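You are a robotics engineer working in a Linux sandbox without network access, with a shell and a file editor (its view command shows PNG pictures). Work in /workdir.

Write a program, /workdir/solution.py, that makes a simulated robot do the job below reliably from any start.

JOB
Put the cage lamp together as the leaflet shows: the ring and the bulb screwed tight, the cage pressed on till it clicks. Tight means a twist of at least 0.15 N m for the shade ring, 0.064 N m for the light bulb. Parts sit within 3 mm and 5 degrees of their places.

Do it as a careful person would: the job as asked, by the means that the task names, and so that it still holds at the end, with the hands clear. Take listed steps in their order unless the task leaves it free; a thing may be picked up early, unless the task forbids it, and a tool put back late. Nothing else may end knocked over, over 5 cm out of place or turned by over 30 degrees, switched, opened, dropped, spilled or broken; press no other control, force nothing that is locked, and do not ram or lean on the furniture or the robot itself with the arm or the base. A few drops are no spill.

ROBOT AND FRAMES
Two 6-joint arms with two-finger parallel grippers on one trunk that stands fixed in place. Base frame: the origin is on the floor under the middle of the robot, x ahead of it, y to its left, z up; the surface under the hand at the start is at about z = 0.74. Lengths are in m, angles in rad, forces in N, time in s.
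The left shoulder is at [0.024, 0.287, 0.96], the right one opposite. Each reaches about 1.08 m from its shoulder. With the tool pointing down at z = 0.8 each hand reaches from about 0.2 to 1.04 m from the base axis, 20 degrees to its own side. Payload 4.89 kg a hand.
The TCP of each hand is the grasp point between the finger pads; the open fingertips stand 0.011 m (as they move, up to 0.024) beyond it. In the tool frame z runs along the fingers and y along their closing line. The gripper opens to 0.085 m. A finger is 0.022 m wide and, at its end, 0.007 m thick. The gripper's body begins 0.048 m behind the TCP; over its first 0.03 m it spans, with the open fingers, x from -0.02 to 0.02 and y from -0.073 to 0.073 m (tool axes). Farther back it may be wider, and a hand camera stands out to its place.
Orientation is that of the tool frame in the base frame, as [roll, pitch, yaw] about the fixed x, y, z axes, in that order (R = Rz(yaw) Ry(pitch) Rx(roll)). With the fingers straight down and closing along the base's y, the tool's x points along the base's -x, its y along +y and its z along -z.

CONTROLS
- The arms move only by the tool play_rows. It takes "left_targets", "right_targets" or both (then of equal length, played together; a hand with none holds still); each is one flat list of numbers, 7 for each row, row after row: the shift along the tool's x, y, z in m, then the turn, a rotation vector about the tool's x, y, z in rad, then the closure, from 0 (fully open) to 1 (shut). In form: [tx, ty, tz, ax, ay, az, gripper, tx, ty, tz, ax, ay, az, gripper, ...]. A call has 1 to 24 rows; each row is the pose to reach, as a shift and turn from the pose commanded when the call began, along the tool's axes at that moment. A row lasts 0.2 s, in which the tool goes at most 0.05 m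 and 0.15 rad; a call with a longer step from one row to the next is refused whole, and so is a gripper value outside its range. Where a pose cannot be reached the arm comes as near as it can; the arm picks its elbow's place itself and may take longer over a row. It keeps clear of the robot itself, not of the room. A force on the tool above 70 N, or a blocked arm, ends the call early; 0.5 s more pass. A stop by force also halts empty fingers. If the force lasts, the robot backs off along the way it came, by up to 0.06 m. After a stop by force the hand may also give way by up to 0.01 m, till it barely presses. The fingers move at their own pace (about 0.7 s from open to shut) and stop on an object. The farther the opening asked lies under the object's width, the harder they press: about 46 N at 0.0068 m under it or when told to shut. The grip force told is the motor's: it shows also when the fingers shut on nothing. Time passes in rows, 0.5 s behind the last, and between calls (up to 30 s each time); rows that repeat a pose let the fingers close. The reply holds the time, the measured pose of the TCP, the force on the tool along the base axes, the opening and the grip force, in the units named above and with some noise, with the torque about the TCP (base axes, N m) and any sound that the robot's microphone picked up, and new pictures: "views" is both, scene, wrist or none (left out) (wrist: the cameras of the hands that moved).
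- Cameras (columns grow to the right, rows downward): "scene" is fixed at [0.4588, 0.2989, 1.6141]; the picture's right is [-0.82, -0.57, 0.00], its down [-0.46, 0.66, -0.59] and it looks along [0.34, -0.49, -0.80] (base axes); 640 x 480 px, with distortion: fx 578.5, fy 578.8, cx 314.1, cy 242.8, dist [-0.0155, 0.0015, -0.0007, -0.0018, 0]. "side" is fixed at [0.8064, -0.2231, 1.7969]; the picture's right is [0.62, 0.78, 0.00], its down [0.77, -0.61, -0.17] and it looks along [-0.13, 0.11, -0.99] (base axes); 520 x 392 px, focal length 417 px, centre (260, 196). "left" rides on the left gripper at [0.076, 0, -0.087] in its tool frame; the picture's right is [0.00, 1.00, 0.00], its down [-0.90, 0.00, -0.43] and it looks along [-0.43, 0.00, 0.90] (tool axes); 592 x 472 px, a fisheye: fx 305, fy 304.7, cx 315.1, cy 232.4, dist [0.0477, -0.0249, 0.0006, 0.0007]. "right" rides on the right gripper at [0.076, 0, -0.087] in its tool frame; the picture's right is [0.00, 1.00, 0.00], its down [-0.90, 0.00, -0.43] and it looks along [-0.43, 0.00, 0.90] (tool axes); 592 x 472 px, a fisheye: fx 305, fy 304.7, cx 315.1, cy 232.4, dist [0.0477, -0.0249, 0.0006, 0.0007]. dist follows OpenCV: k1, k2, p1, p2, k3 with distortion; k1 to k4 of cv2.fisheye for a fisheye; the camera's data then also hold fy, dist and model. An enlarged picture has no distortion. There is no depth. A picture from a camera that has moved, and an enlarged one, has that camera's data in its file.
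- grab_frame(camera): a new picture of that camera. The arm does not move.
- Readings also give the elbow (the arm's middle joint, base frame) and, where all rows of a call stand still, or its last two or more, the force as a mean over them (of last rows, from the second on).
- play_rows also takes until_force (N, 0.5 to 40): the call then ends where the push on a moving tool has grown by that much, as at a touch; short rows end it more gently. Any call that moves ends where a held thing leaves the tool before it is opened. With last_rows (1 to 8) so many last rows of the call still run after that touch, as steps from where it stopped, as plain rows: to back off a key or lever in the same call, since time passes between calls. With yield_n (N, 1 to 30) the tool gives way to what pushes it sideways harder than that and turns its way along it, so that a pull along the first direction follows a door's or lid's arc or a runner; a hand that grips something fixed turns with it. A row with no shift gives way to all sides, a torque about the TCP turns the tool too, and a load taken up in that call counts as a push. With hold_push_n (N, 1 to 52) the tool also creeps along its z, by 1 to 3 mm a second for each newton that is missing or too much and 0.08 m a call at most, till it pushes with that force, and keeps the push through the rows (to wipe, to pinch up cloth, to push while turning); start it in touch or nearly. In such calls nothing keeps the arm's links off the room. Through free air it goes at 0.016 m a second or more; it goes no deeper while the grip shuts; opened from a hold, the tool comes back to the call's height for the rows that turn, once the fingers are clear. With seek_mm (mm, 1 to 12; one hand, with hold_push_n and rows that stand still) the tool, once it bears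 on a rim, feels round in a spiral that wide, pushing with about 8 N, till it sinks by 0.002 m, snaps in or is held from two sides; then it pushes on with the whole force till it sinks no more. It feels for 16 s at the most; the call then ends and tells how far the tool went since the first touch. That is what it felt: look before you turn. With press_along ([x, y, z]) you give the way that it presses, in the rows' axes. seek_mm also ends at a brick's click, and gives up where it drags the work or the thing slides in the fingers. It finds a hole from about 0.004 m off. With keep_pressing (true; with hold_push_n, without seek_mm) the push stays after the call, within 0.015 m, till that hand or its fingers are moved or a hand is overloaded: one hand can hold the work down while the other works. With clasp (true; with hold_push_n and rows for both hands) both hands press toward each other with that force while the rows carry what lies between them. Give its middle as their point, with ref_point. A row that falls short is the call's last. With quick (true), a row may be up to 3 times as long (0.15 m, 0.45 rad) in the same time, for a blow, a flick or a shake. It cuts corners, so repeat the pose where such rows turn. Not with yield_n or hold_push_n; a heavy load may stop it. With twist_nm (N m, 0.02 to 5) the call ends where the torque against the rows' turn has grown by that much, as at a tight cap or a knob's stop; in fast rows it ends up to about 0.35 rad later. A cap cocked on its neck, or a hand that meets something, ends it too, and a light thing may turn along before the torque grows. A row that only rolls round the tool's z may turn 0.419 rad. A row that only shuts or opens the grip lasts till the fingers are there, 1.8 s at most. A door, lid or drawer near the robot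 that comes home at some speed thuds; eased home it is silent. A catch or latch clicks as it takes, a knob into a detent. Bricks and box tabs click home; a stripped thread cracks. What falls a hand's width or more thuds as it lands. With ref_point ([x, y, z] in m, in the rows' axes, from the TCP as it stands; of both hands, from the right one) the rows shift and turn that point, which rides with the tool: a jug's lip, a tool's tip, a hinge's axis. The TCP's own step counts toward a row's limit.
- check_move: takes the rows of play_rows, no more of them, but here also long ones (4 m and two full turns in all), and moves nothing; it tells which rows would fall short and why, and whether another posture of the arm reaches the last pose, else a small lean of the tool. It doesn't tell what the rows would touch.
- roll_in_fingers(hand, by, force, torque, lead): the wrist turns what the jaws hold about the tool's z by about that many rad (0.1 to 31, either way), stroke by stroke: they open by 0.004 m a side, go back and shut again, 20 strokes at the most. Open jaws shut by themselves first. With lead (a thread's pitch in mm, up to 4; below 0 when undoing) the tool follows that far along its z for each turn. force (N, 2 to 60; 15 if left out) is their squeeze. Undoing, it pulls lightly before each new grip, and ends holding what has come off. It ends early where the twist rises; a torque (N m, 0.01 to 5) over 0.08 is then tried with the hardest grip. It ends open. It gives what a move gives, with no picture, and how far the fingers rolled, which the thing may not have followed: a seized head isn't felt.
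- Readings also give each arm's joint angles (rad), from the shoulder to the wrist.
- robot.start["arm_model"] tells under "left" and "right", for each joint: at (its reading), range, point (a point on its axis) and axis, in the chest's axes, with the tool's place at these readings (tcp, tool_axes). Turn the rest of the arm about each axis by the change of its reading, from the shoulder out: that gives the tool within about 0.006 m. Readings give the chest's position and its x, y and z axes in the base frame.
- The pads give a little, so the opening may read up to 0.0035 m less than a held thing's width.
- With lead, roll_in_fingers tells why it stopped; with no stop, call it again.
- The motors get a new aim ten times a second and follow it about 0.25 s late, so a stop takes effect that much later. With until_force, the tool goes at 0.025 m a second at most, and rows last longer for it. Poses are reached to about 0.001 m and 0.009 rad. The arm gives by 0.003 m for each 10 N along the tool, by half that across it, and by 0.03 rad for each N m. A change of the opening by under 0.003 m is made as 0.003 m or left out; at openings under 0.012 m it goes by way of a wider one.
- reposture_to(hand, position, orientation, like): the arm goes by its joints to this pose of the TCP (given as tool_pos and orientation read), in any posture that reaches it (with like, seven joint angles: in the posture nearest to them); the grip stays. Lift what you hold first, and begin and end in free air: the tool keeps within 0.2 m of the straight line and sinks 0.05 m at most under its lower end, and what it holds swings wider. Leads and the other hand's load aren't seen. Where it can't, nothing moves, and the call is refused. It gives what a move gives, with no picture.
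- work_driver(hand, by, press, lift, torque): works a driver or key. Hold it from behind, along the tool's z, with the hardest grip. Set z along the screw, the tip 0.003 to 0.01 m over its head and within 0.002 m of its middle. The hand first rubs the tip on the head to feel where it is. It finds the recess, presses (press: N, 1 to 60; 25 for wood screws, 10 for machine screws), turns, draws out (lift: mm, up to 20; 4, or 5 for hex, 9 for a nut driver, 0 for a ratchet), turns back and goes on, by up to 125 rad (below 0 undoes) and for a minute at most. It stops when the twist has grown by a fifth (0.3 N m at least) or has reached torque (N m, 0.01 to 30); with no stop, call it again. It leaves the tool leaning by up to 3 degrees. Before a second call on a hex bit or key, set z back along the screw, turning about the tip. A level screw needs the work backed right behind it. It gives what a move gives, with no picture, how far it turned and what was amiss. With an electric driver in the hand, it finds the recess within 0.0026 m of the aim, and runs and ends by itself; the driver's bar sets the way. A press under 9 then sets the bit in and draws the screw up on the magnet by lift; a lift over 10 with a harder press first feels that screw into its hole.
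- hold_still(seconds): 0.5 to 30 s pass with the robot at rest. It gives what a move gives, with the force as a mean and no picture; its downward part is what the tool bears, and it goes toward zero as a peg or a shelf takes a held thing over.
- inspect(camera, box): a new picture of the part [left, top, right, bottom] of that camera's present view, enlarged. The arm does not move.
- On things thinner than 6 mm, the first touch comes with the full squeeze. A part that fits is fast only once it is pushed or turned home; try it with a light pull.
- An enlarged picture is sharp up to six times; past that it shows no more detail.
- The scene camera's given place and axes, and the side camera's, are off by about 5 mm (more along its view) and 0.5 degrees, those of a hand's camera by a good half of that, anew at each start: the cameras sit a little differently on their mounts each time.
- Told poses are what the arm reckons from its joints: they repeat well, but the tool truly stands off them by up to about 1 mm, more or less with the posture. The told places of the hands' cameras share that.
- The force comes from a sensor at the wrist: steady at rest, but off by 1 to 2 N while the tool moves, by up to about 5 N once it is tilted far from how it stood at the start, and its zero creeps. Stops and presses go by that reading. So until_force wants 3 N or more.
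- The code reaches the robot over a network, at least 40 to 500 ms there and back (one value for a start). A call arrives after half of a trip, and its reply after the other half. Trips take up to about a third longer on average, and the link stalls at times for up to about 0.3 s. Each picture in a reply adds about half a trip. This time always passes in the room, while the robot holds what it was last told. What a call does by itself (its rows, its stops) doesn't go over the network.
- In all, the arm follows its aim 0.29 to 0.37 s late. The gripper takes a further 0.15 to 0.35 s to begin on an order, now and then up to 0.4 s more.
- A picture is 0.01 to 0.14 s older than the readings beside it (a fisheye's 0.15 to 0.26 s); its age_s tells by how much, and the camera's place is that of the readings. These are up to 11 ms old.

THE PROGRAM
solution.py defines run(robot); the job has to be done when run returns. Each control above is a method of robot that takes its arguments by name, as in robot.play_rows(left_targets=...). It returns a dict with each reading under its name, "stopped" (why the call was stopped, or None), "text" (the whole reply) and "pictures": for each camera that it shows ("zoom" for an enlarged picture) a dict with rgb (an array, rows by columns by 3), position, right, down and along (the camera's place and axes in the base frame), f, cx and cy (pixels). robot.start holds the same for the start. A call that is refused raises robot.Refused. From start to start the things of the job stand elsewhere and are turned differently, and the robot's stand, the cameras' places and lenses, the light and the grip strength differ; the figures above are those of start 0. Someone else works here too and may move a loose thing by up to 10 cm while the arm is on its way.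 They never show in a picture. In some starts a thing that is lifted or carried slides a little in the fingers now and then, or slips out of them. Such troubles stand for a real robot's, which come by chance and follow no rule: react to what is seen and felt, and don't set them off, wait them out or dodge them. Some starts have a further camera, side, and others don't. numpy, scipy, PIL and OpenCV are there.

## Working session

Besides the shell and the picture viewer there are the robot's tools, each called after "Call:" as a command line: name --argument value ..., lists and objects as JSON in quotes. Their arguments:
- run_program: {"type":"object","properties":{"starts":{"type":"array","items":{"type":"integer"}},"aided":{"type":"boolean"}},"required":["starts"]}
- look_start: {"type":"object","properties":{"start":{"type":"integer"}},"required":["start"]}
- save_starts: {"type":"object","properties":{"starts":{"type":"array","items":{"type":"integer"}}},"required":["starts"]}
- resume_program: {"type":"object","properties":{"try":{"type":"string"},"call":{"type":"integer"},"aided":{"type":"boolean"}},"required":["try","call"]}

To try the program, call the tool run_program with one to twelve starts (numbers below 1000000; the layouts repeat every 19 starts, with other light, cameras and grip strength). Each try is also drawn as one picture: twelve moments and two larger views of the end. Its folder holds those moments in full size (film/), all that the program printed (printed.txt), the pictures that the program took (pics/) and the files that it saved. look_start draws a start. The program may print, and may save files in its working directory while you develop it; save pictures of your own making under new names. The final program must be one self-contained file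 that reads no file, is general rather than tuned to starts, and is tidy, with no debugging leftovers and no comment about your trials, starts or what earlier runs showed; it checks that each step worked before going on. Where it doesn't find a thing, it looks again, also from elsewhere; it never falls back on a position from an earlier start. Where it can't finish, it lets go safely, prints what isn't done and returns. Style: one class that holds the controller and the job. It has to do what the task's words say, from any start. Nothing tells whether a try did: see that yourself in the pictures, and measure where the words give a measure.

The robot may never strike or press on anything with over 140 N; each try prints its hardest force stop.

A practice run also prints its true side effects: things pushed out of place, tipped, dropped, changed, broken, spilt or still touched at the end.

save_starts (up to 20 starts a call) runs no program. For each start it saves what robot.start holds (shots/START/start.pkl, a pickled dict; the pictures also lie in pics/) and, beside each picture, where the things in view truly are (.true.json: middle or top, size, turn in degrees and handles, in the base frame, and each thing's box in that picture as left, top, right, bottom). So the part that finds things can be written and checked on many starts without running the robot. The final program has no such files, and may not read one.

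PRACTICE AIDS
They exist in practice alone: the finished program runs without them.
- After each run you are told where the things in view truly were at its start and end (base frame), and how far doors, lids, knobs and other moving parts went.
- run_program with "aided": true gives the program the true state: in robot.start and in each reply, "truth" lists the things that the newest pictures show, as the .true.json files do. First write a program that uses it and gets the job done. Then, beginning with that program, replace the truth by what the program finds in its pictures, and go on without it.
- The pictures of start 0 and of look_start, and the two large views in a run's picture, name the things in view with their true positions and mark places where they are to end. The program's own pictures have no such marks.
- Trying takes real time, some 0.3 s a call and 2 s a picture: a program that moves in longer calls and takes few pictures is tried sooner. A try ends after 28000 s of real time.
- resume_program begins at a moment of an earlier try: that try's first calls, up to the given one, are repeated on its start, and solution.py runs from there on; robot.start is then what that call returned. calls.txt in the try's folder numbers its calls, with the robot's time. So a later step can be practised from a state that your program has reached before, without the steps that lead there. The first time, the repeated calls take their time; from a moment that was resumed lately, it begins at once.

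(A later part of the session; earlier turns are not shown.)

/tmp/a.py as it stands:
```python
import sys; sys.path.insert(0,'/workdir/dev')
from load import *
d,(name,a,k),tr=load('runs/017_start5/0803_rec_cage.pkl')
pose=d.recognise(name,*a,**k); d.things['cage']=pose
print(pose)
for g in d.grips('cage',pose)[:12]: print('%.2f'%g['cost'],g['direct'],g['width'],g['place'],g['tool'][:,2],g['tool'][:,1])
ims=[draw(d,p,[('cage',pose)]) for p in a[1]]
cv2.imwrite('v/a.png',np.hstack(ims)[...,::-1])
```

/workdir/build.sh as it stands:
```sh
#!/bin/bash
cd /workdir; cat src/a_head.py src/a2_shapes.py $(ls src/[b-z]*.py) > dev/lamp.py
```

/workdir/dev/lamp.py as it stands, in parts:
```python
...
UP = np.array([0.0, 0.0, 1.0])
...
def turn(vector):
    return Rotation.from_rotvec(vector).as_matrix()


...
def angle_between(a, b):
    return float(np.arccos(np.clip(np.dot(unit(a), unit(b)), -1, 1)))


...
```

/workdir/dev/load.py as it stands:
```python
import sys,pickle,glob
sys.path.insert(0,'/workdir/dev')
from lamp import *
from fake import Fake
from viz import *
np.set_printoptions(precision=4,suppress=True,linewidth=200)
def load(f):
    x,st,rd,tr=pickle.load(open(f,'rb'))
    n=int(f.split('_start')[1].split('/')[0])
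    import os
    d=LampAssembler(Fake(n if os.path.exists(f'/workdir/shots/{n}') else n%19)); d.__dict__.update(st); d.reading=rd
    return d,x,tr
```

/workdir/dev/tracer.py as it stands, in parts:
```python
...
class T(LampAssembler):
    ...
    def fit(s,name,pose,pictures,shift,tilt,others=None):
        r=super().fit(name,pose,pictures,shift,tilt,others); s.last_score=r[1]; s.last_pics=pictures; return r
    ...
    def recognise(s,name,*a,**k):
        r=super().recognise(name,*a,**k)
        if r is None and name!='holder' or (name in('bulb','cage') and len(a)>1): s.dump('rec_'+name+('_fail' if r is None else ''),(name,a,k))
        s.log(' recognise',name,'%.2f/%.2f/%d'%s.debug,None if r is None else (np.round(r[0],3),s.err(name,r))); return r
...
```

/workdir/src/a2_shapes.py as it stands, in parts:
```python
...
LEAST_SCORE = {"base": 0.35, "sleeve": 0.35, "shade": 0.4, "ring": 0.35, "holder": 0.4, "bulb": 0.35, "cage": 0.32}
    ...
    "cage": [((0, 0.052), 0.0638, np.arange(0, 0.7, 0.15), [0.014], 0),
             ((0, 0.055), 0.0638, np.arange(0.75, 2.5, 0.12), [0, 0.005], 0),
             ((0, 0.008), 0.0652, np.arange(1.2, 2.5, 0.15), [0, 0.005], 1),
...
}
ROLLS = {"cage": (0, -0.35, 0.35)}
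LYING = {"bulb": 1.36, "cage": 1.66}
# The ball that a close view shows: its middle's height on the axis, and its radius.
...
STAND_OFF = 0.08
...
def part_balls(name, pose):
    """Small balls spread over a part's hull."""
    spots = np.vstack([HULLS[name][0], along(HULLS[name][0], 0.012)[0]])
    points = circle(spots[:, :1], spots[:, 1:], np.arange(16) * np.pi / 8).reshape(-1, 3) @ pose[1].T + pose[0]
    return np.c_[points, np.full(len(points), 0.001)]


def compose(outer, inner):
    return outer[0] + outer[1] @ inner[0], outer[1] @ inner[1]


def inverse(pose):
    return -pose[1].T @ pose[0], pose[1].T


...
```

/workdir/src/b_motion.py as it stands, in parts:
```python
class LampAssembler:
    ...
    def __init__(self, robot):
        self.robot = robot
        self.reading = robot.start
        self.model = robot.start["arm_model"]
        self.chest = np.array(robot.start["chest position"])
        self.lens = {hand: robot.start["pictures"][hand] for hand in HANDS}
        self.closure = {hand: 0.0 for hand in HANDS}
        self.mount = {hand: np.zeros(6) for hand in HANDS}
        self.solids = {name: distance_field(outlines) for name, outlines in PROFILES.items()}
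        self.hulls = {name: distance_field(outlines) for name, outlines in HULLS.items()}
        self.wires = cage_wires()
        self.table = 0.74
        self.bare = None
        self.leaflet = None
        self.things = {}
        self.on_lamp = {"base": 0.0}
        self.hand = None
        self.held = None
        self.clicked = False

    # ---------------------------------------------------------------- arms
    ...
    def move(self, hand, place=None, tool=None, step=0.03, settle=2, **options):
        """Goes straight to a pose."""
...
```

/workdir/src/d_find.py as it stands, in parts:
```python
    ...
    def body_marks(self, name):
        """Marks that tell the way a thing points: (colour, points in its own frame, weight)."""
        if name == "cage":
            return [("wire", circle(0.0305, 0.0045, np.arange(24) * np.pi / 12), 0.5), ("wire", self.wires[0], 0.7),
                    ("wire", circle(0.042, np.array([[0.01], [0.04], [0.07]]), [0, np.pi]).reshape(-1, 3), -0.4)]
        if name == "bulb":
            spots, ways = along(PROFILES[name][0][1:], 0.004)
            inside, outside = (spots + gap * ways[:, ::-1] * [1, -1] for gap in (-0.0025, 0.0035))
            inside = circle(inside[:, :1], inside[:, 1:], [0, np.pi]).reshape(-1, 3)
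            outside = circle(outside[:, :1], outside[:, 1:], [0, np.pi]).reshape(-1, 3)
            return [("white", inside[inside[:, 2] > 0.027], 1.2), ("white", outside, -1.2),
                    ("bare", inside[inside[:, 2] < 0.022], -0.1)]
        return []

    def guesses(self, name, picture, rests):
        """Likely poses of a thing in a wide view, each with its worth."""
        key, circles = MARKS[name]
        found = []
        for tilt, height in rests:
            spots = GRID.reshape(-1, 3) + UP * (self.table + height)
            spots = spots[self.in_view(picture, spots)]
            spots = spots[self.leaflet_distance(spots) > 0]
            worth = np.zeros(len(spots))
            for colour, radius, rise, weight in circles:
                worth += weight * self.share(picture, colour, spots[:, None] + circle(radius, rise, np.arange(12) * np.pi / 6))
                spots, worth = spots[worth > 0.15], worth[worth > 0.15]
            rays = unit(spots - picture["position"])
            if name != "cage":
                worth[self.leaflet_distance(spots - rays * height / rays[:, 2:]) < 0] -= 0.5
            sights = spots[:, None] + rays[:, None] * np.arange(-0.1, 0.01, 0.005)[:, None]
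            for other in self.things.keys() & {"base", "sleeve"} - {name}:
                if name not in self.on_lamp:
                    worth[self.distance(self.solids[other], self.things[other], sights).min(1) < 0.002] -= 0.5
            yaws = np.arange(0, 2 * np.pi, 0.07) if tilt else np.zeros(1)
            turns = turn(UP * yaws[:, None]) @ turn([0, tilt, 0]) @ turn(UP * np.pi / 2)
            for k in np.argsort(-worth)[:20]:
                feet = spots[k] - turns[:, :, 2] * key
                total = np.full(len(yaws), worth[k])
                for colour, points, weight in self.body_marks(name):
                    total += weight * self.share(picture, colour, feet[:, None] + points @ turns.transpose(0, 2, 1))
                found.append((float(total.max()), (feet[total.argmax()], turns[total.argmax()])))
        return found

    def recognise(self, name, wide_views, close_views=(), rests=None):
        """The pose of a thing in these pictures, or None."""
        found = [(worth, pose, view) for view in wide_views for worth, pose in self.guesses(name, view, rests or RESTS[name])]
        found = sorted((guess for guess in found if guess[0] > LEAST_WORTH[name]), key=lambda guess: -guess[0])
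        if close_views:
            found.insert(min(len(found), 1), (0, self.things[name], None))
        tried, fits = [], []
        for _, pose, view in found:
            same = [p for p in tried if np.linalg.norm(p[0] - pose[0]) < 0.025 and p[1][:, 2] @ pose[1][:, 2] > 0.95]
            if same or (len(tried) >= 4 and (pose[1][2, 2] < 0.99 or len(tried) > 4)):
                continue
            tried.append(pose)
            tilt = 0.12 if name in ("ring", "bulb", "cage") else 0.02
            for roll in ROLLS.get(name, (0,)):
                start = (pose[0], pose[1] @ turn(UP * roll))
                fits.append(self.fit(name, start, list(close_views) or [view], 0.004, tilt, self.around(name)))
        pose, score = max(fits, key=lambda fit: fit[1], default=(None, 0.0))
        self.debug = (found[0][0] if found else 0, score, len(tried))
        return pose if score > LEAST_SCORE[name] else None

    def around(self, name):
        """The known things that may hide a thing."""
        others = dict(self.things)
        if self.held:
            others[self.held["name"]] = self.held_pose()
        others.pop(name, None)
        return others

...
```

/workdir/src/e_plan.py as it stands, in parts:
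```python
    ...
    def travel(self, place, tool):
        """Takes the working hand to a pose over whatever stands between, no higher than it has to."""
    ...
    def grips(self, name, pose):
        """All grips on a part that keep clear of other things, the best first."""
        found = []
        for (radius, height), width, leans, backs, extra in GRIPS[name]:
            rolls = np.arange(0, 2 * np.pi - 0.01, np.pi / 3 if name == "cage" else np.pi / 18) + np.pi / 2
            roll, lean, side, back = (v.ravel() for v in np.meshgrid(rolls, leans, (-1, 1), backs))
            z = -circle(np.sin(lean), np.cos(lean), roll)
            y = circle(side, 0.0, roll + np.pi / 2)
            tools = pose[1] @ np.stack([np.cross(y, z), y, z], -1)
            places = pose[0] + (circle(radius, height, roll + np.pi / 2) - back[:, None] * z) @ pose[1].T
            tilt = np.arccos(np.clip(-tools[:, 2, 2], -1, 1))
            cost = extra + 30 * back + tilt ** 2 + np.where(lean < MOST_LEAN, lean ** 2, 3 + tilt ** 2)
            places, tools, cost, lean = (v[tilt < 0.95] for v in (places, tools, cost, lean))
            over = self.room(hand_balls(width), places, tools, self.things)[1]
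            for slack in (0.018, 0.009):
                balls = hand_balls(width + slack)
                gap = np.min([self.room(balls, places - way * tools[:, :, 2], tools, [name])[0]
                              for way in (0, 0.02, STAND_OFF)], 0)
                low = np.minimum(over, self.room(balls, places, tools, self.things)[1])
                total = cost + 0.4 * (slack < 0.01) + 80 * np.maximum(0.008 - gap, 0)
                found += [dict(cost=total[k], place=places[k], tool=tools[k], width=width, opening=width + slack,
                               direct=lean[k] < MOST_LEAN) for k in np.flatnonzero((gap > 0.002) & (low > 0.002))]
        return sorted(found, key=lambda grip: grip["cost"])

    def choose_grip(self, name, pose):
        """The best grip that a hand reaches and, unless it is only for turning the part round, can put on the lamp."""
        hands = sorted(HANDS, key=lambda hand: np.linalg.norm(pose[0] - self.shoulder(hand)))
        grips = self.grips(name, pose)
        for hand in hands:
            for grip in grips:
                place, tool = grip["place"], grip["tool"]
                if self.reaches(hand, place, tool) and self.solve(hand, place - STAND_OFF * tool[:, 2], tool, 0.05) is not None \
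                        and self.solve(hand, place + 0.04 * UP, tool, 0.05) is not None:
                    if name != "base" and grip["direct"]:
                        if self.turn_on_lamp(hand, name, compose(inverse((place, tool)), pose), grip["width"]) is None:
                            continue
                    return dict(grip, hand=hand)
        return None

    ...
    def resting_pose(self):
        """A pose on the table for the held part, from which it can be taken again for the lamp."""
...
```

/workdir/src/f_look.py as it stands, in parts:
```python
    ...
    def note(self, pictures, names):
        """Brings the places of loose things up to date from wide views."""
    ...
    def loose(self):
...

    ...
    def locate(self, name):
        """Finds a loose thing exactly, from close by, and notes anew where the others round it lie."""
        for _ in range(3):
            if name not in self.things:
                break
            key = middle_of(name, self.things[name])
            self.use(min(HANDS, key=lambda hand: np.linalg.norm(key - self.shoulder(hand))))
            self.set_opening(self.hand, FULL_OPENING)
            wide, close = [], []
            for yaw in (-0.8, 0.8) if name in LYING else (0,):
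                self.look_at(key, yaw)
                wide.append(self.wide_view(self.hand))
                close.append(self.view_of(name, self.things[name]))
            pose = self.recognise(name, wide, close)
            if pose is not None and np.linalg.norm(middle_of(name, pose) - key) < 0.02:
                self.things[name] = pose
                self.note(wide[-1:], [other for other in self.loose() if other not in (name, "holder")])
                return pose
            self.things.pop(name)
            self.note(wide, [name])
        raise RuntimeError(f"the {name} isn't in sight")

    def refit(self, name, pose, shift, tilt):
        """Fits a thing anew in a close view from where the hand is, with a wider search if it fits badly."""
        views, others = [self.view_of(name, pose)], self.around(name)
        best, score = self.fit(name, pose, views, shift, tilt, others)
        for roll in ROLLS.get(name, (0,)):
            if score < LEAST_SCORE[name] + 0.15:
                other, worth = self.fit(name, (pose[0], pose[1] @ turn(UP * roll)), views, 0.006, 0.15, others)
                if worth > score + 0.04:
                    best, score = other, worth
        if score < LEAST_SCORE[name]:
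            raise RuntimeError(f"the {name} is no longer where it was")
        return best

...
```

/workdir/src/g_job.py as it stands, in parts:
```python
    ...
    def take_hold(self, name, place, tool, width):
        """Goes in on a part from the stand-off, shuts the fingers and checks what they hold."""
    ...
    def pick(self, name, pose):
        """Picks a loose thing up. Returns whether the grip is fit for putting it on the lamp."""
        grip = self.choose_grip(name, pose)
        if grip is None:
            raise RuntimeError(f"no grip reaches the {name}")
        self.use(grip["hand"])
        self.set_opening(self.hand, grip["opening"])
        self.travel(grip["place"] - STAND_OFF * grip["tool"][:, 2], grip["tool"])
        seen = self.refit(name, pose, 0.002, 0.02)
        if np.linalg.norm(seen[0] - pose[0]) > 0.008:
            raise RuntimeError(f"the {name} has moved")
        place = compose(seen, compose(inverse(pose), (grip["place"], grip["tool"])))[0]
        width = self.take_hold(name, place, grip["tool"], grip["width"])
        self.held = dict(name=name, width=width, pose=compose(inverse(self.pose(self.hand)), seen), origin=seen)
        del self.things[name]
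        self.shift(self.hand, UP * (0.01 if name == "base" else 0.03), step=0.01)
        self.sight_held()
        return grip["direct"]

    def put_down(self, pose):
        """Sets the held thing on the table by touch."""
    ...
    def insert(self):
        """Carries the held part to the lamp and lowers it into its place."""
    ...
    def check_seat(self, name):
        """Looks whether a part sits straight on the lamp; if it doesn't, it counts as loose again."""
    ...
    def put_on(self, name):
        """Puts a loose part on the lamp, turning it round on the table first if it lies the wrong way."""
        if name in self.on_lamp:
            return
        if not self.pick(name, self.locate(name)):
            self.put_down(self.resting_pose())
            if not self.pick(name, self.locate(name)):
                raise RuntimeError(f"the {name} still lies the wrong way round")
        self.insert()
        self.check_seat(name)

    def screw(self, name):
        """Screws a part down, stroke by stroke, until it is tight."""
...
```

View /workdir/v/a.png

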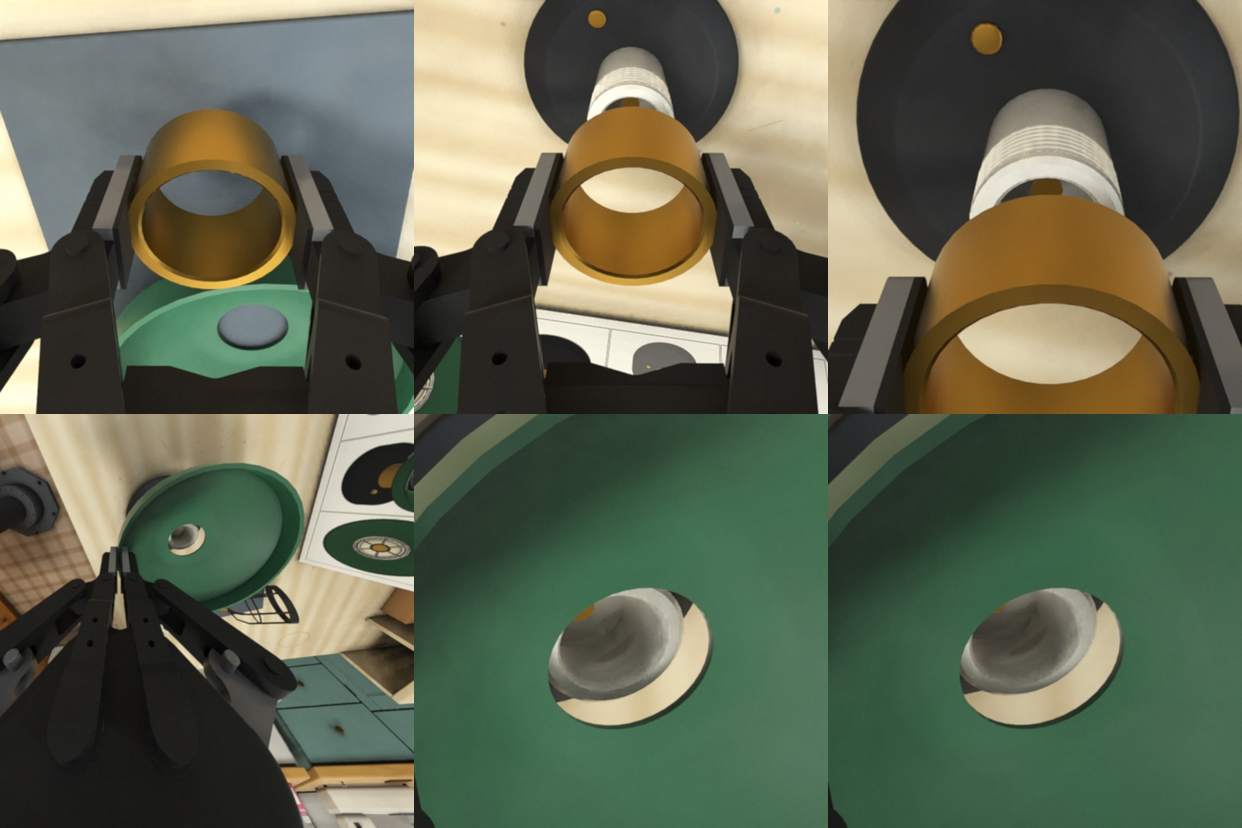

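```bash
cd /workdir && cat > dev/ed.py <<'EOF'
def sub(f,a,b):
    f='/workdir/'+f; s=open(f).read(); assert s.count(a)==1,(f,s.count(a),a); open(f,'w').write(s.replace(a,b))
def cut(f,a,b,new):
    f='/workdir/'+f; s=open(f).read(); i=s.index(a); j=s.index(b,i) if b else len(s); open(f,'w').write(s[:i]+new+s[j:])
EOF
PYTHONPATH=dev python - <<'EOF'
from ed import *
f='src/a2_shapes.py'
sub(f,'((0, 0.055), 0.0638, np.arange(0.75, 2.5, 0.12), [0, 0.005], 0)','((0, 0.052), 0.0638, np.arange(0.75, 2.5, 0.12), [0, 0.005], 0)')
sub(f,'ROLLS = {"cage": (0, -0.35, 0.35)}','''# Turns about a thing's own axes from which a fit starts as well.
STARTS = {"cage": [(0, 0, -0.35), (0, 0, 0.35)], "ring": [(0.2, 0, 0), (-0.2, 0, 0), (0, 0.2, 0), (0, -0.2, 0)]}''')
open('/workdir/'+f,'a').write('''

def starts(name, pose):
    return [pose] + [(pose[0], pose[1] @ turn(vector)) for vector in STARTS.get(name, [])]
''')
f='src/d_find.py'
cut(f,'            for roll in ROLLS','        pose, score = max(fits','''            fits += [self.fit(name, start, list(close_views) or [view], 0.004, tilt, self.around(name))
                     for start in starts(name, pose)]
''')
sub(f,'np.arange(-0.1, 0.01, 0.005)','np.arange(-0.25, 0.01, 0.005)')
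f='src/f_look.py'
cut(f,'        for roll in ROLLS','        if score < LEAST_SCORE[name]:\n            raise RuntimeError(f"the {name} is no','''        for start in starts(name, pose):
            if score < LEAST_SCORE[name] + 0.15:
                other, worth = self.fit(name, start, views, 0.006, 0.15, others)
                if worth > score + 0.04:
                    best, score = other, worth
''')
sub(f,'for yaw in (-0.8, 0.8) if name in LYING else (0,):','for yaw in (-0.8, 0.8) if name in ("ring", "bulb", "cage") else (0,):')
sub(f,'''                self.note(wide[-1:], [other for other in self.loose() if other not in (name, "holder")])
''','''                self.note(wide, [other for other in self.things.keys() - {name, "holder", *self.on_lamp}
                                 if np.linalg.norm(self.things[other][0] - key) < 0.25])
''')
sub(f,'''        if score < LEAST_SCORE[name]:
            raise RuntimeError("the lamp is''','''        if score < 0.27:
            raise RuntimeError("the lamp is''')
f='src/e_plan.py'
sub(f,'np.pi / 3 if name == "cage" else np.pi / 18) + np.pi / 2','np.pi / 24)')
sub(f,'''            places, tools, cost, lean = (v[tilt < 0.95] for v in (places, tools, cost, lean))
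''','''            if name == "cage":
                cost += 1 + np.cos(6 * roll)
            body = (part_balls(name, pose)[:, :3] - places[:, None]) @ tools
            fits = (tilt < 0.95) & ~np.any((body[..., 2] < -0.045) & (np.abs(body[..., 0]) < 0.023), 1)
            places, tools, cost, lean = (v[fits] for v in (places, tools, cost, lean))
''')
sub(f,'cost += 1 + np.cos(6 * roll)','cost += 0.4 + 0.4 * np.cos(6 * roll)')
sub(f,'''        grips = self.grips(name, pose)
''','''        grips = [grip for grip in self.grips(name, pose)
                 if not any(np.linalg.norm(grip["place"] - place) < 0.008 and angle_between(grip["tool"][:, 2], tool[:, 2]) < 0.2
                            and abs(grip["tool"][:, 1] @ tool[:, 1]) > 0.97 for place, tool in self.failed_grips)]
''')
sub('src/b_motion.py','        self.clicked = False\n','        self.failed_grips = []\n        self.clicked = False\n')
f='src/g_job.py'
cut(f,'        self.travel(grip["place"] - STAND_OFF','        self.held = dict(name','''        place, tool, seen = grip["place"], grip["tool"], pose
        self.travel(place - STAND_OFF * tool[:, 2], tool)
        for away in (STAND_OFF, STAND_OFF / 2):
            self.move(self.hand, place - away * tool[:, 2], tool, step=0.005, until_force=6)
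            seen = self.refit(name, seen, 0.002, 0.02)
            if np.linalg.norm(seen[0] - pose[0]) > 0.008 or angle_between(seen[1][:, 2], pose[1][:, 2]) > 0.12:
                raise RuntimeError(f"the {name} has moved")
            place = compose(seen, compose(inverse(pose), (grip["place"], tool)))[0]
        self.failed_grips.append((place, tool))
        width = self.take_hold(name, place, tool, grip["width"])
        self.failed_grips.clear()
''')
cut(f,'        if not self.pick(name, self.locate(name)):','        self.check_seat(name)\n\n    def screw','''        for _ in range(3):
            if self.pick(name, self.locate(name)):
                break
            self.put_down(self.resting_pose())
        else:
            raise RuntimeError(f"the {name} still lies the wrong way round")
        self.insert()
''')
sub('dev/tracer.py',"if r is None and name!='holder' or (name in('bulb','cage') and len(a)>1):","if (r is None and name!='holder' and s.depth<3 or len(a)>1 and name in('bulb','cage','ring')):")
EOF
./build.sh; python /tmp/a.py; cat > /tmp/b.py <<'EOF'
import sys,time; sys.path.insert(0,'/workdir/dev')
from load import *
for f in sorted(glob.glob('runs/017_start*/*_rec_cage.pkl')):
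    d,(name,a,k),tr=load(f)
    pose=d.recognise(name,*a,**k); d.things['cage']=pose
    t=time.time(); g=d.choose_grip('cage',pose)
    print(f[5:],'tilt %.0f'%np.degrees(angle_between(pose[1][:,2],UP)),pose[0].round(3),pose[1][:,2].round(2),g and ('%.2f'%g['cost'],g['hand'],bool(g['direct']),g['width'],g['tool'][:,2].round(2),'lean %.2f'%angle_between(-g['tool'][:,2],pose[1][:,2])),'%.1f'%(time.time()-t))
EOF
python /tmp/b.py
```

```text
(array([ 0.8558, -0.2915,  0.7711]), array([[ 0.8185, -0.285 , -0.4989],
       [-0.4734,  0.1573, -0.8667],
       [ 0.3255,  0.9455, -0.0062]]))
1.65 True 0.0638 [ 0.8299 -0.3366  0.7708] [ 0.4082  0.6141 -0.6755] [ 0.8644 -0.498   0.0697]
1.65 True 0.0638 [ 0.8299 -0.3366  0.7708] [ 0.4082  0.6141 -0.6755] [-0.8644  0.498  -0.0697]
1.80 True 0.0638 [ 0.8279 -0.3397  0.7741] [ 0.4082  0.6141 -0.6755] [ 0.8644 -0.498   0.0697]
1.80 True 0.0638 [ 0.8279 -0.3397  0.7741] [ 0.4082  0.6141 -0.6755] [-0.8644  0.498  -0.0697]
1.81 True 0.0638 [ 0.828  -0.3393  0.7746] [ 0.3702  0.5364 -0.7585] [ 0.8644 -0.498   0.0697]
1.81 True 0.0638 [ 0.828  -0.3393  0.7746] [ 0.3702  0.5364 -0.7585] [-0.8644  0.498  -0.0697]
1.88 True 0.0638 [ 0.8283 -0.3388  0.7749] [ 0.3268  0.4509 -0.8306] [ 0.8644 -0.498   0.0697]
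1.88 True 0.0638 [ 0.8283 -0.3388  0.7749] [ 0.3268  0.4509 -0.8306] [-0.8644  0.498  -0.0697]
1.93 True 0.0638 [ 0.8299 -0.3366  0.7708] [ 0.331   0.6585 -0.6758] [ 0.8652 -0.4976 -0.0611]
1.93 True 0.0638 [ 0.8299 -0.3366  0.7708] [ 0.331   0.6585 -0.6758] [-0.8652  0.4976  0.0611]
1.94 True 0.0638 [ 0.8299 -0.3366  0.7708] [ 0.2835  0.5862 -0.7589] [ 0.8652 -0.4976 -0.0611]
1.94 True 0.0638 [ 0.8299 -0.3366  0.7708] [ 0.2835  0.5862 -0.7589] [-0.8652  0.4976  0.0611]
017_start1/0640_rec_cage.pkl tilt 103 [ 0.936 -0.245  0.788] [-0.96 -0.18 -0.22] ('1.97', 'right', True, 0.0638, array([ 0.71,  0.13, -0.7 ]), 'lean 0.99') 0.3
017_start10/0628_rec_cage.pkl tilt 103 [ 0.926 -0.221  0.787] [-0.56  0.8  -0.22] ('1.63', 'right', True, 0.0638, array([ 0.41, -0.59, -0.69]), 'lean 0.99') 0.3
017_start11/0591_rec_cage.pkl tilt 103 [ 0.908 -0.343  0.787] [-0.95  0.22 -0.22] ('1.62', 'right', True, 0.0638, array([ 0.7 , -0.16, -0.69]), 'lean 0.99') 0.3
017_start12/0629_rec_cage.pkl tilt 0 [ 0.934 -0.157  0.746] [-0. -0.  1.] ('0.46', 'right', True, 0.0638, array([-0.01,  0.15, -0.99]), 'lean 0.15') 0.3
017_start13/0594_rec_cage.pkl tilt 117 [ 0.881 -0.343  0.795] [-0.02 -0.89 -0.46] ('3.02', 'right', False, 0.0638, array([-0.  ,  0.09, -1.  ]), 'lean 1.95') 0.3
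017_start13/0645_rec_cage.pkl tilt 103 [ 0.842 -0.23   0.78 ] [-0.77  0.6  -0.22] ('1.75', 'right', True, 0.0638, array([ 0.57, -0.44, -0.7 ]), 'lean 0.99') 0.3
017_start3/0644_rec_cage.pkl tilt 103 [ 0.883 -0.176  0.787] [ 0.79 -0.57 -0.23] ('3.00', 'right', False, 0.0638, array([ 0.02, -0.02, -1.  ]), 'lean 1.83') 0.3
017_start3/0694_rec_cage.pkl tilt 103 [ 0.862 -0.331  0.781] [-0.69  0.69 -0.23] ('1.62', 'right', True, 0.0638, array([ 0.57, -0.57, -0.6 ]), 'lean 0.87') 0.2
017_start4/0618_rec_cage.pkl tilt 88 [ 0.883 -0.38   0.771] [0.33 0.94 0.04] ('1.56', 'right', True, 0.0638, array([-0.08, -0.52, -0.85]), 'lean 0.99') 0.3
017_start4/0662_rec_cage.pkl tilt 103 [ 0.837 -0.415  0.781] [-0.61  0.76 -0.22] ('1.61', 'right', True, 0.0638, array([ 0.5 , -0.62, -0.6 ]), 'lean 0.87') 0.2
017_start5/0747_rec_cage.pkl tilt 113 [ 0.947 -0.22   0.794] [ 0.65  0.65 -0.4 ] ('4.03', 'right', False, 0.0638, array([ 0.21, -0.22, -0.95]), 'lean 1.95') 0.3
017_start5/0803_rec_cage.pkl tilt 90 [ 0.856 -0.292  0.771] [-0.5  -0.87 -0.01] ('1.65', 'right', True, 0.0638, array([ 0.41,  0.61, -0.68]), 'lean 0.75') 0.3
017_start5/0884_rec_cage.pkl tilt 90 [ 0.856 -0.291  0.771] [-0.5  -0.87 -0.  ] ('1.64', 'right', True, 0.0638, array([ 0.41,  0.61, -0.68]), 'lean 0.75') 0.3
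017_start5/0949_rec_cage.pkl tilt 90 [ 0.866 -0.377  0.771] [-0.67  0.75 -0.01] ('1.80', 'right', True, 0.0638, array([ 0.45, -0.58, -0.68]), 'lean 0.75') 0.3
017_start5/1023_rec_cage.pkl tilt 90 [ 0.865 -0.377  0.771] [-0.67  0.75 -0.01] ('1.80', 'right', True, 0.0638, array([ 0.45, -0.58, -0.68]), 'lean 0.75') 0.3
017_start5/1074_rec_cage.pkl tilt 91 [ 0.863 -0.422  0.771] [-0.62  0.78 -0.01] ('1.81', 'right', True, 0.0638, array([ 0.42, -0.61, -0.67]), 'lean 0.75') 0.2
017_start5/1148_rec_cage.pkl tilt 90 [ 0.864 -0.421  0.771] [-0.62  0.78 -0.01] ('1.80', 'right', True, 0.0638, array([ 0.42, -0.61, -0.68]), 'lean 0.75') 0.2
017_start5/1200_rec_cage.pkl tilt 91 [ 0.863 -0.421  0.771] [-0.62  0.78 -0.01] ('1.81', 'right', True, 0.0638, array([ 0.42, -0.61, -0.67]), 'lean 0.75') 0.3
017_start5/1273_rec_cage.pkl tilt 90 [ 0.863 -0.421  0.771] [-0.62  0.79 -0.  ] ('1.65', 'right', True, 0.0638, array([ 0.41, -0.61, -0.68]), 'lean 0.75') 0.3
017_start5/1325_rec_cage.pkl tilt 90 [ 0.864 -0.421  0.771] [-0.62  0.78 -0.01] ('1.65', 'right', True, 0.0638, array([ 0.42, -0.61, -0.68]), 'lean 0.75') 0.2
017_start6/0608_rec_cage.pkl tilt 91 [ 1.065 -0.459  0.771] [-0.08  1.   -0.01] ('6.17', 'right', False, 0.018, array([ 0.43,  0.05, -0.9 ]), 'lean 1.60') 0.2
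017_start6/0622_rec_cage.pkl tilt 90 [ 1.066 -0.459  0.771] [-0.08  1.   -0.  ] ('6.16', 'right', False, 0.018, array([ 0.55,  0.07, -0.83]), 'lean 1.60') 0.2
017_start6/0669_rec_cage.pkl tilt 90 [ 0.851 -0.274  0.771] [-0.78  0.63 -0.  ] ('1.66', 'right', True, 0.0638, array([ 0.54, -0.37, -0.76]), 'lean 0.87') 0.3
017_start6/0735_rec_cage.pkl tilt 91 [ 0.851 -0.275  0.772] [-0.78  0.63 -0.01] ('1.66', 'right', True, 0.0638, array([ 0.54, -0.37, -0.76]), 'lean 0.87') 0.3
017_start6/0777_rec_cage.pkl tilt 103 [ 0.853 -0.259  0.781] [-0.79  0.57 -0.22] ('2.08', 'right', True, 0.0638, array([ 0.65, -0.33, -0.69]), 'lean 0.99') 0.3
017_start6/0839_rec_cage.pkl tilt 103 [ 0.852 -0.259  0.781] [-0.79  0.57 -0.22] ('2.33', 'right', True, 0.0638, array([ 0.65, -0.33, -0.69]), 'lean 0.99') 0.2
017_start6/0880_rec_cage.pkl tilt 103 [ 0.845 -0.268  0.781] [-0.75  0.63 -0.22] ('3.00', 'right', False, 0.0638, array([-0.03,  0.02, -1.  ]), 'lean 1.83') 0.3
017_start6/0941_rec_cage.pkl tilt 103 [ 0.845 -0.268  0.781] [-0.75  0.63 -0.22] ('3.00', 'right', False, 0.0638, array([-0.03,  0.02, -1.  ]), 'lean 1.83') 0.2
017_start6/0982_rec_cage.pkl tilt 103 [ 0.844 -0.269  0.781] [-0.74  0.63 -0.22] ('3.00', 'right', False, 0.0638, array([-0.02,  0.02, -1.  ]), 'lean 1.83') 0.3
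017_start6/1043_rec_cage.pkl tilt 103 [ 0.844 -0.269  0.781] [-0.74  0.63 -0.22] ('2.28', 'right', True, 0.0638, array([ 0.62, -0.38, -0.69]), 'lean 0.99') 0.2
017_start6/1086_rec_cage.pkl tilt 103 [ 0.845 -0.269  0.781] [-0.74  0.63 -0.22] ('2.33', 'right', True, 0.0638, array([ 0.62, -0.38, -0.68]), 'lean 0.99') 0.2
017_start7/0667_rec_cage.pkl tilt 103 [ 0.96  -0.214  0.787] [-0.09  0.97 -0.22] ('3.15', 'right', False, 0.0638, array([ 0.12,  0.05, -0.99]), 'lean 1.83') 0.3
017_start7/0715_rec_cage.pkl tilt 103 [ 0.96  -0.214  0.786] [-0.09  0.97 -0.22] ('3.15', 'right', False, 0.0638, array([ 0.12,  0.05, -0.99]), 'lean 1.83') 0.3
017_start7/0762_rec_cage.pkl tilt 103 [ 0.96  -0.214  0.787] [-0.09  0.97 -0.22] ('3.15', 'right', False, 0.0638, array([ 0.12,  0.05, -0.99]), 'lean 1.83') 0.2
017_start7/0830_rec_cage.pkl tilt 103 [ 0.96  -0.214  0.786] [-0.09  0.97 -0.22] ('3.15', 'right', False, 0.0638, array([ 0.12,  0.05, -0.99]), 'lean 1.83') 0.3
017_start7/0876_rec_cage.pkl tilt 103 [ 0.96  -0.214  0.786] [-0.09  0.97 -0.22] ('3.15', 'right', False, 0.0638, array([ 0.12,  0.05, -0.99]), 'lean 1.83') 0.2
017_start8/0693_rec_cage.pkl tilt 103 [ 0.923 -0.269  0.788] [-0.41 -0.88 -0.23] ('1.62', 'right', True, 0.0638, array([ 0.33,  0.73, -0.6 ]), 'lean 0.87') 0.2
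017_start9/0654_rec_cage.pkl tilt 103 [ 0.96  -0.222  0.789] [-0.43  0.88 -0.23] ('1.79', 'right', True, 0.0638, array([ 0.31, -0.66, -0.69]), 'lean 0.99') 0.3
017_start9/0701_rec_cage.pkl tilt 103 [ 0.799 -0.374  0.783] [-0.65  0.72 -0.23] ('1.62', 'right', True, 0.0638, array([ 0.54, -0.59, -0.6 ]), 'lean 0.87') 0.2
```

```bash
cd /workdir && PYTHONPATH=dev python - <<'EOF'
from ed import *
sub('src/a2_shapes.py','LYING = {"bulb": 1.36, "cage": 1.66}','LYING = {"bulb": 1.36, "cage": 1.78}')
EOF
./build.sh; grep -h "grip bulb" runs/017*/trace.txt | cut -c1-200; cat > dev/tr.sh <<'EOF'
#!/bin/bash
# context of the first errors of each try of a run
for d in /workdir/runs/$1_*; do if grep -q -E '!!|check_hold|heard: [^s]' $d/trace.txt; then echo "=== $d"; grep -v "0.00/0.00/0" $d/trace.txt | awk '{l[NR]=$0} /!!|check_hold|heard: [^s]/{ if(NR-last>3){for(i=NR-'${2:-4}';i<=NR;i++) print substr(l[i],1,200); print "--"; n++} last=NR; if(n>='${3:-2}') exit}'; fi; done
EOF
chmod +x dev/tr.sh
```

```text
 449.8 #236      grip bulb ('right', 'cost 0.00', 'direct', True, 'w', 0.046, 0.064, 'z', array([-0.05,  0.01, -1.  ]), 'x', array([-1.  , -0.  ,  0.05]), 'lean 0.00') 0.4s
 417.2 #206      grip bulb ('right', 'cost 1.32', 'direct', True, 'w', 0.046, 0.064, 'z', array([ 0.12,  0.58, -0.81]), 'x', array([0.2 , 0.78, 0.59]), 'lean 0.75') 0.2s
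 389.7 #206      grip bulb ('right', 'cost 0.02', 'direct', True, 'w', 0.046, 0.064, 'z', array([-0.04, -0.  , -1.  ]), 'x', array([-0.98,  0.18,  0.03]), 'lean 0.15') 0.4s
 386.6 #204      grip bulb ('right', 'cost 3.24', 'direct', False, 'w', 0.046, 0.064, 'z', array([ 0.03, -0.01, -1.  ]), 'x', array([-0.95,  0.3 , -0.03]), 'lean 1.50') 0.2s
 408.5 #214     grip bulb ('right', 'cost 1.03', 'direct', True, 'w', 0.046, 0.064, 'z', array([ 0.56, -0.56, -0.61]), 'x', array([ 0.43, -0.43,  0.79]), 'lean 0.45') 0.2s
 433.7 #226      grip bulb ('right', 'cost 1.25', 'direct', True, 'w', 0.046, 0.064, 'z', array([ 0.5 , -0.44, -0.75]), 'x', array([ 0.56, -0.5 ,  0.66]), 'lean 0.60') 0.2s
 381.9 #204      grip bulb ('right', 'cost 1.40', 'direct', True, 'w', 0.046, 0.064, 'z', array([ 0.51, -0.34, -0.79]), 'x', array([ 0.46, -0.67,  0.58]), 'lean 0.60') 0.2s
 417.0 #211      grip bulb ('right', 'cost 0.01', 'direct', True, 'w', 0.046, 0.064, 'z', array([-0.07, -0.02, -1.  ]), 'x', array([-1.  ,  0.  ,  0.07]), 'lean 0.00') 0.4s
 420.3 #218      grip bulb ('right', 'cost 0.93', 'direct', True, 'w', 0.046, 0.064, 'z', array([ 0.12,  0.61, -0.78]), 'x', array([0.14, 0.77, 0.62]), 'lean 0.60') 0.2s
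 473.8 #209      grip bulb ('right', 'cost 3.62', 'direct', False, 'w', 0.046, 0.064, 'z', array([-0.04,  0.35, -0.94]), 'x', array([-0.99, -0.11, -0.  ]), 'lean 1.35') 0.3s
 496.7 #219     grip bulb ('right', 'cost 1.03', 'direct', True, 'w', 0.046, 0.064, 'z', array([ 0.53, -0.59, -0.61]), 'x', array([ 0.42, -0.45,  0.79]), 'lean 0.45') 0.2s
 525.5 #231      grip bulb ('right', 'cost 1.27', 'direct', True, 'w', 0.046, 0.064, 'z', array([ 0.45, -0.5 , -0.74]), 'x', array([ 0.5 , -0.55,  0.67]), 'lean 0.60') 0.2s
 396.4 #202      grip bulb ('right', 'cost 1.61', 'direct', True, 'w', 0.046, 0.064, 'z', array([ 0.69,  0.35, -0.63]), 'x', array([0.64, 0.11, 0.76]), 'lean 0.45') 0.2s
 465.0 #239      grip bulb ('right', 'cost 0.96', 'direct', True, 'w', 0.046, 0.064, 'z', array([-0.55, -0.11, -0.83]), 'x', array([-0.81, -0.17,  0.56]), 'lean 0.60') 0.2s
 475.4 #231      grip bulb ('right', 'cost 0.00', 'direct', True, 'w', 0.046, 0.064, 'z', array([-0.02, -0.01, -1.  ]), 'x', array([-1.  , -0.  ,  0.02]), 'lean 0.00') 0.4s
 410.0 #216      grip bulb ('right', 'cost 3.24', 'direct', False, 'w', 0.046, 0.064, 'z', array([-0.02, -0.01, -1.  ]), 'x', array([-0.97,  0.26,  0.02]), 'lean 1.35') 0.2s
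 431.0 #226     grip bulb ('right', 'cost 1.03', 'direct', True, 'w', 0.046, 0.064, 'z', array([ 0.52, -0.59, -0.61]), 'x', array([ 0.39, -0.47,  0.79]), 'lean 0.45') 0.2s
 456.5 #238      grip bulb ('right', 'cost 1.10', 'direct', True, 'w', 0.046, 0.064, 'z', array([ 0.53, -0.38, -0.76]), 'x', array([ 0.62, -0.44,  0.65]), 'lean 0.60') 0.3s
```

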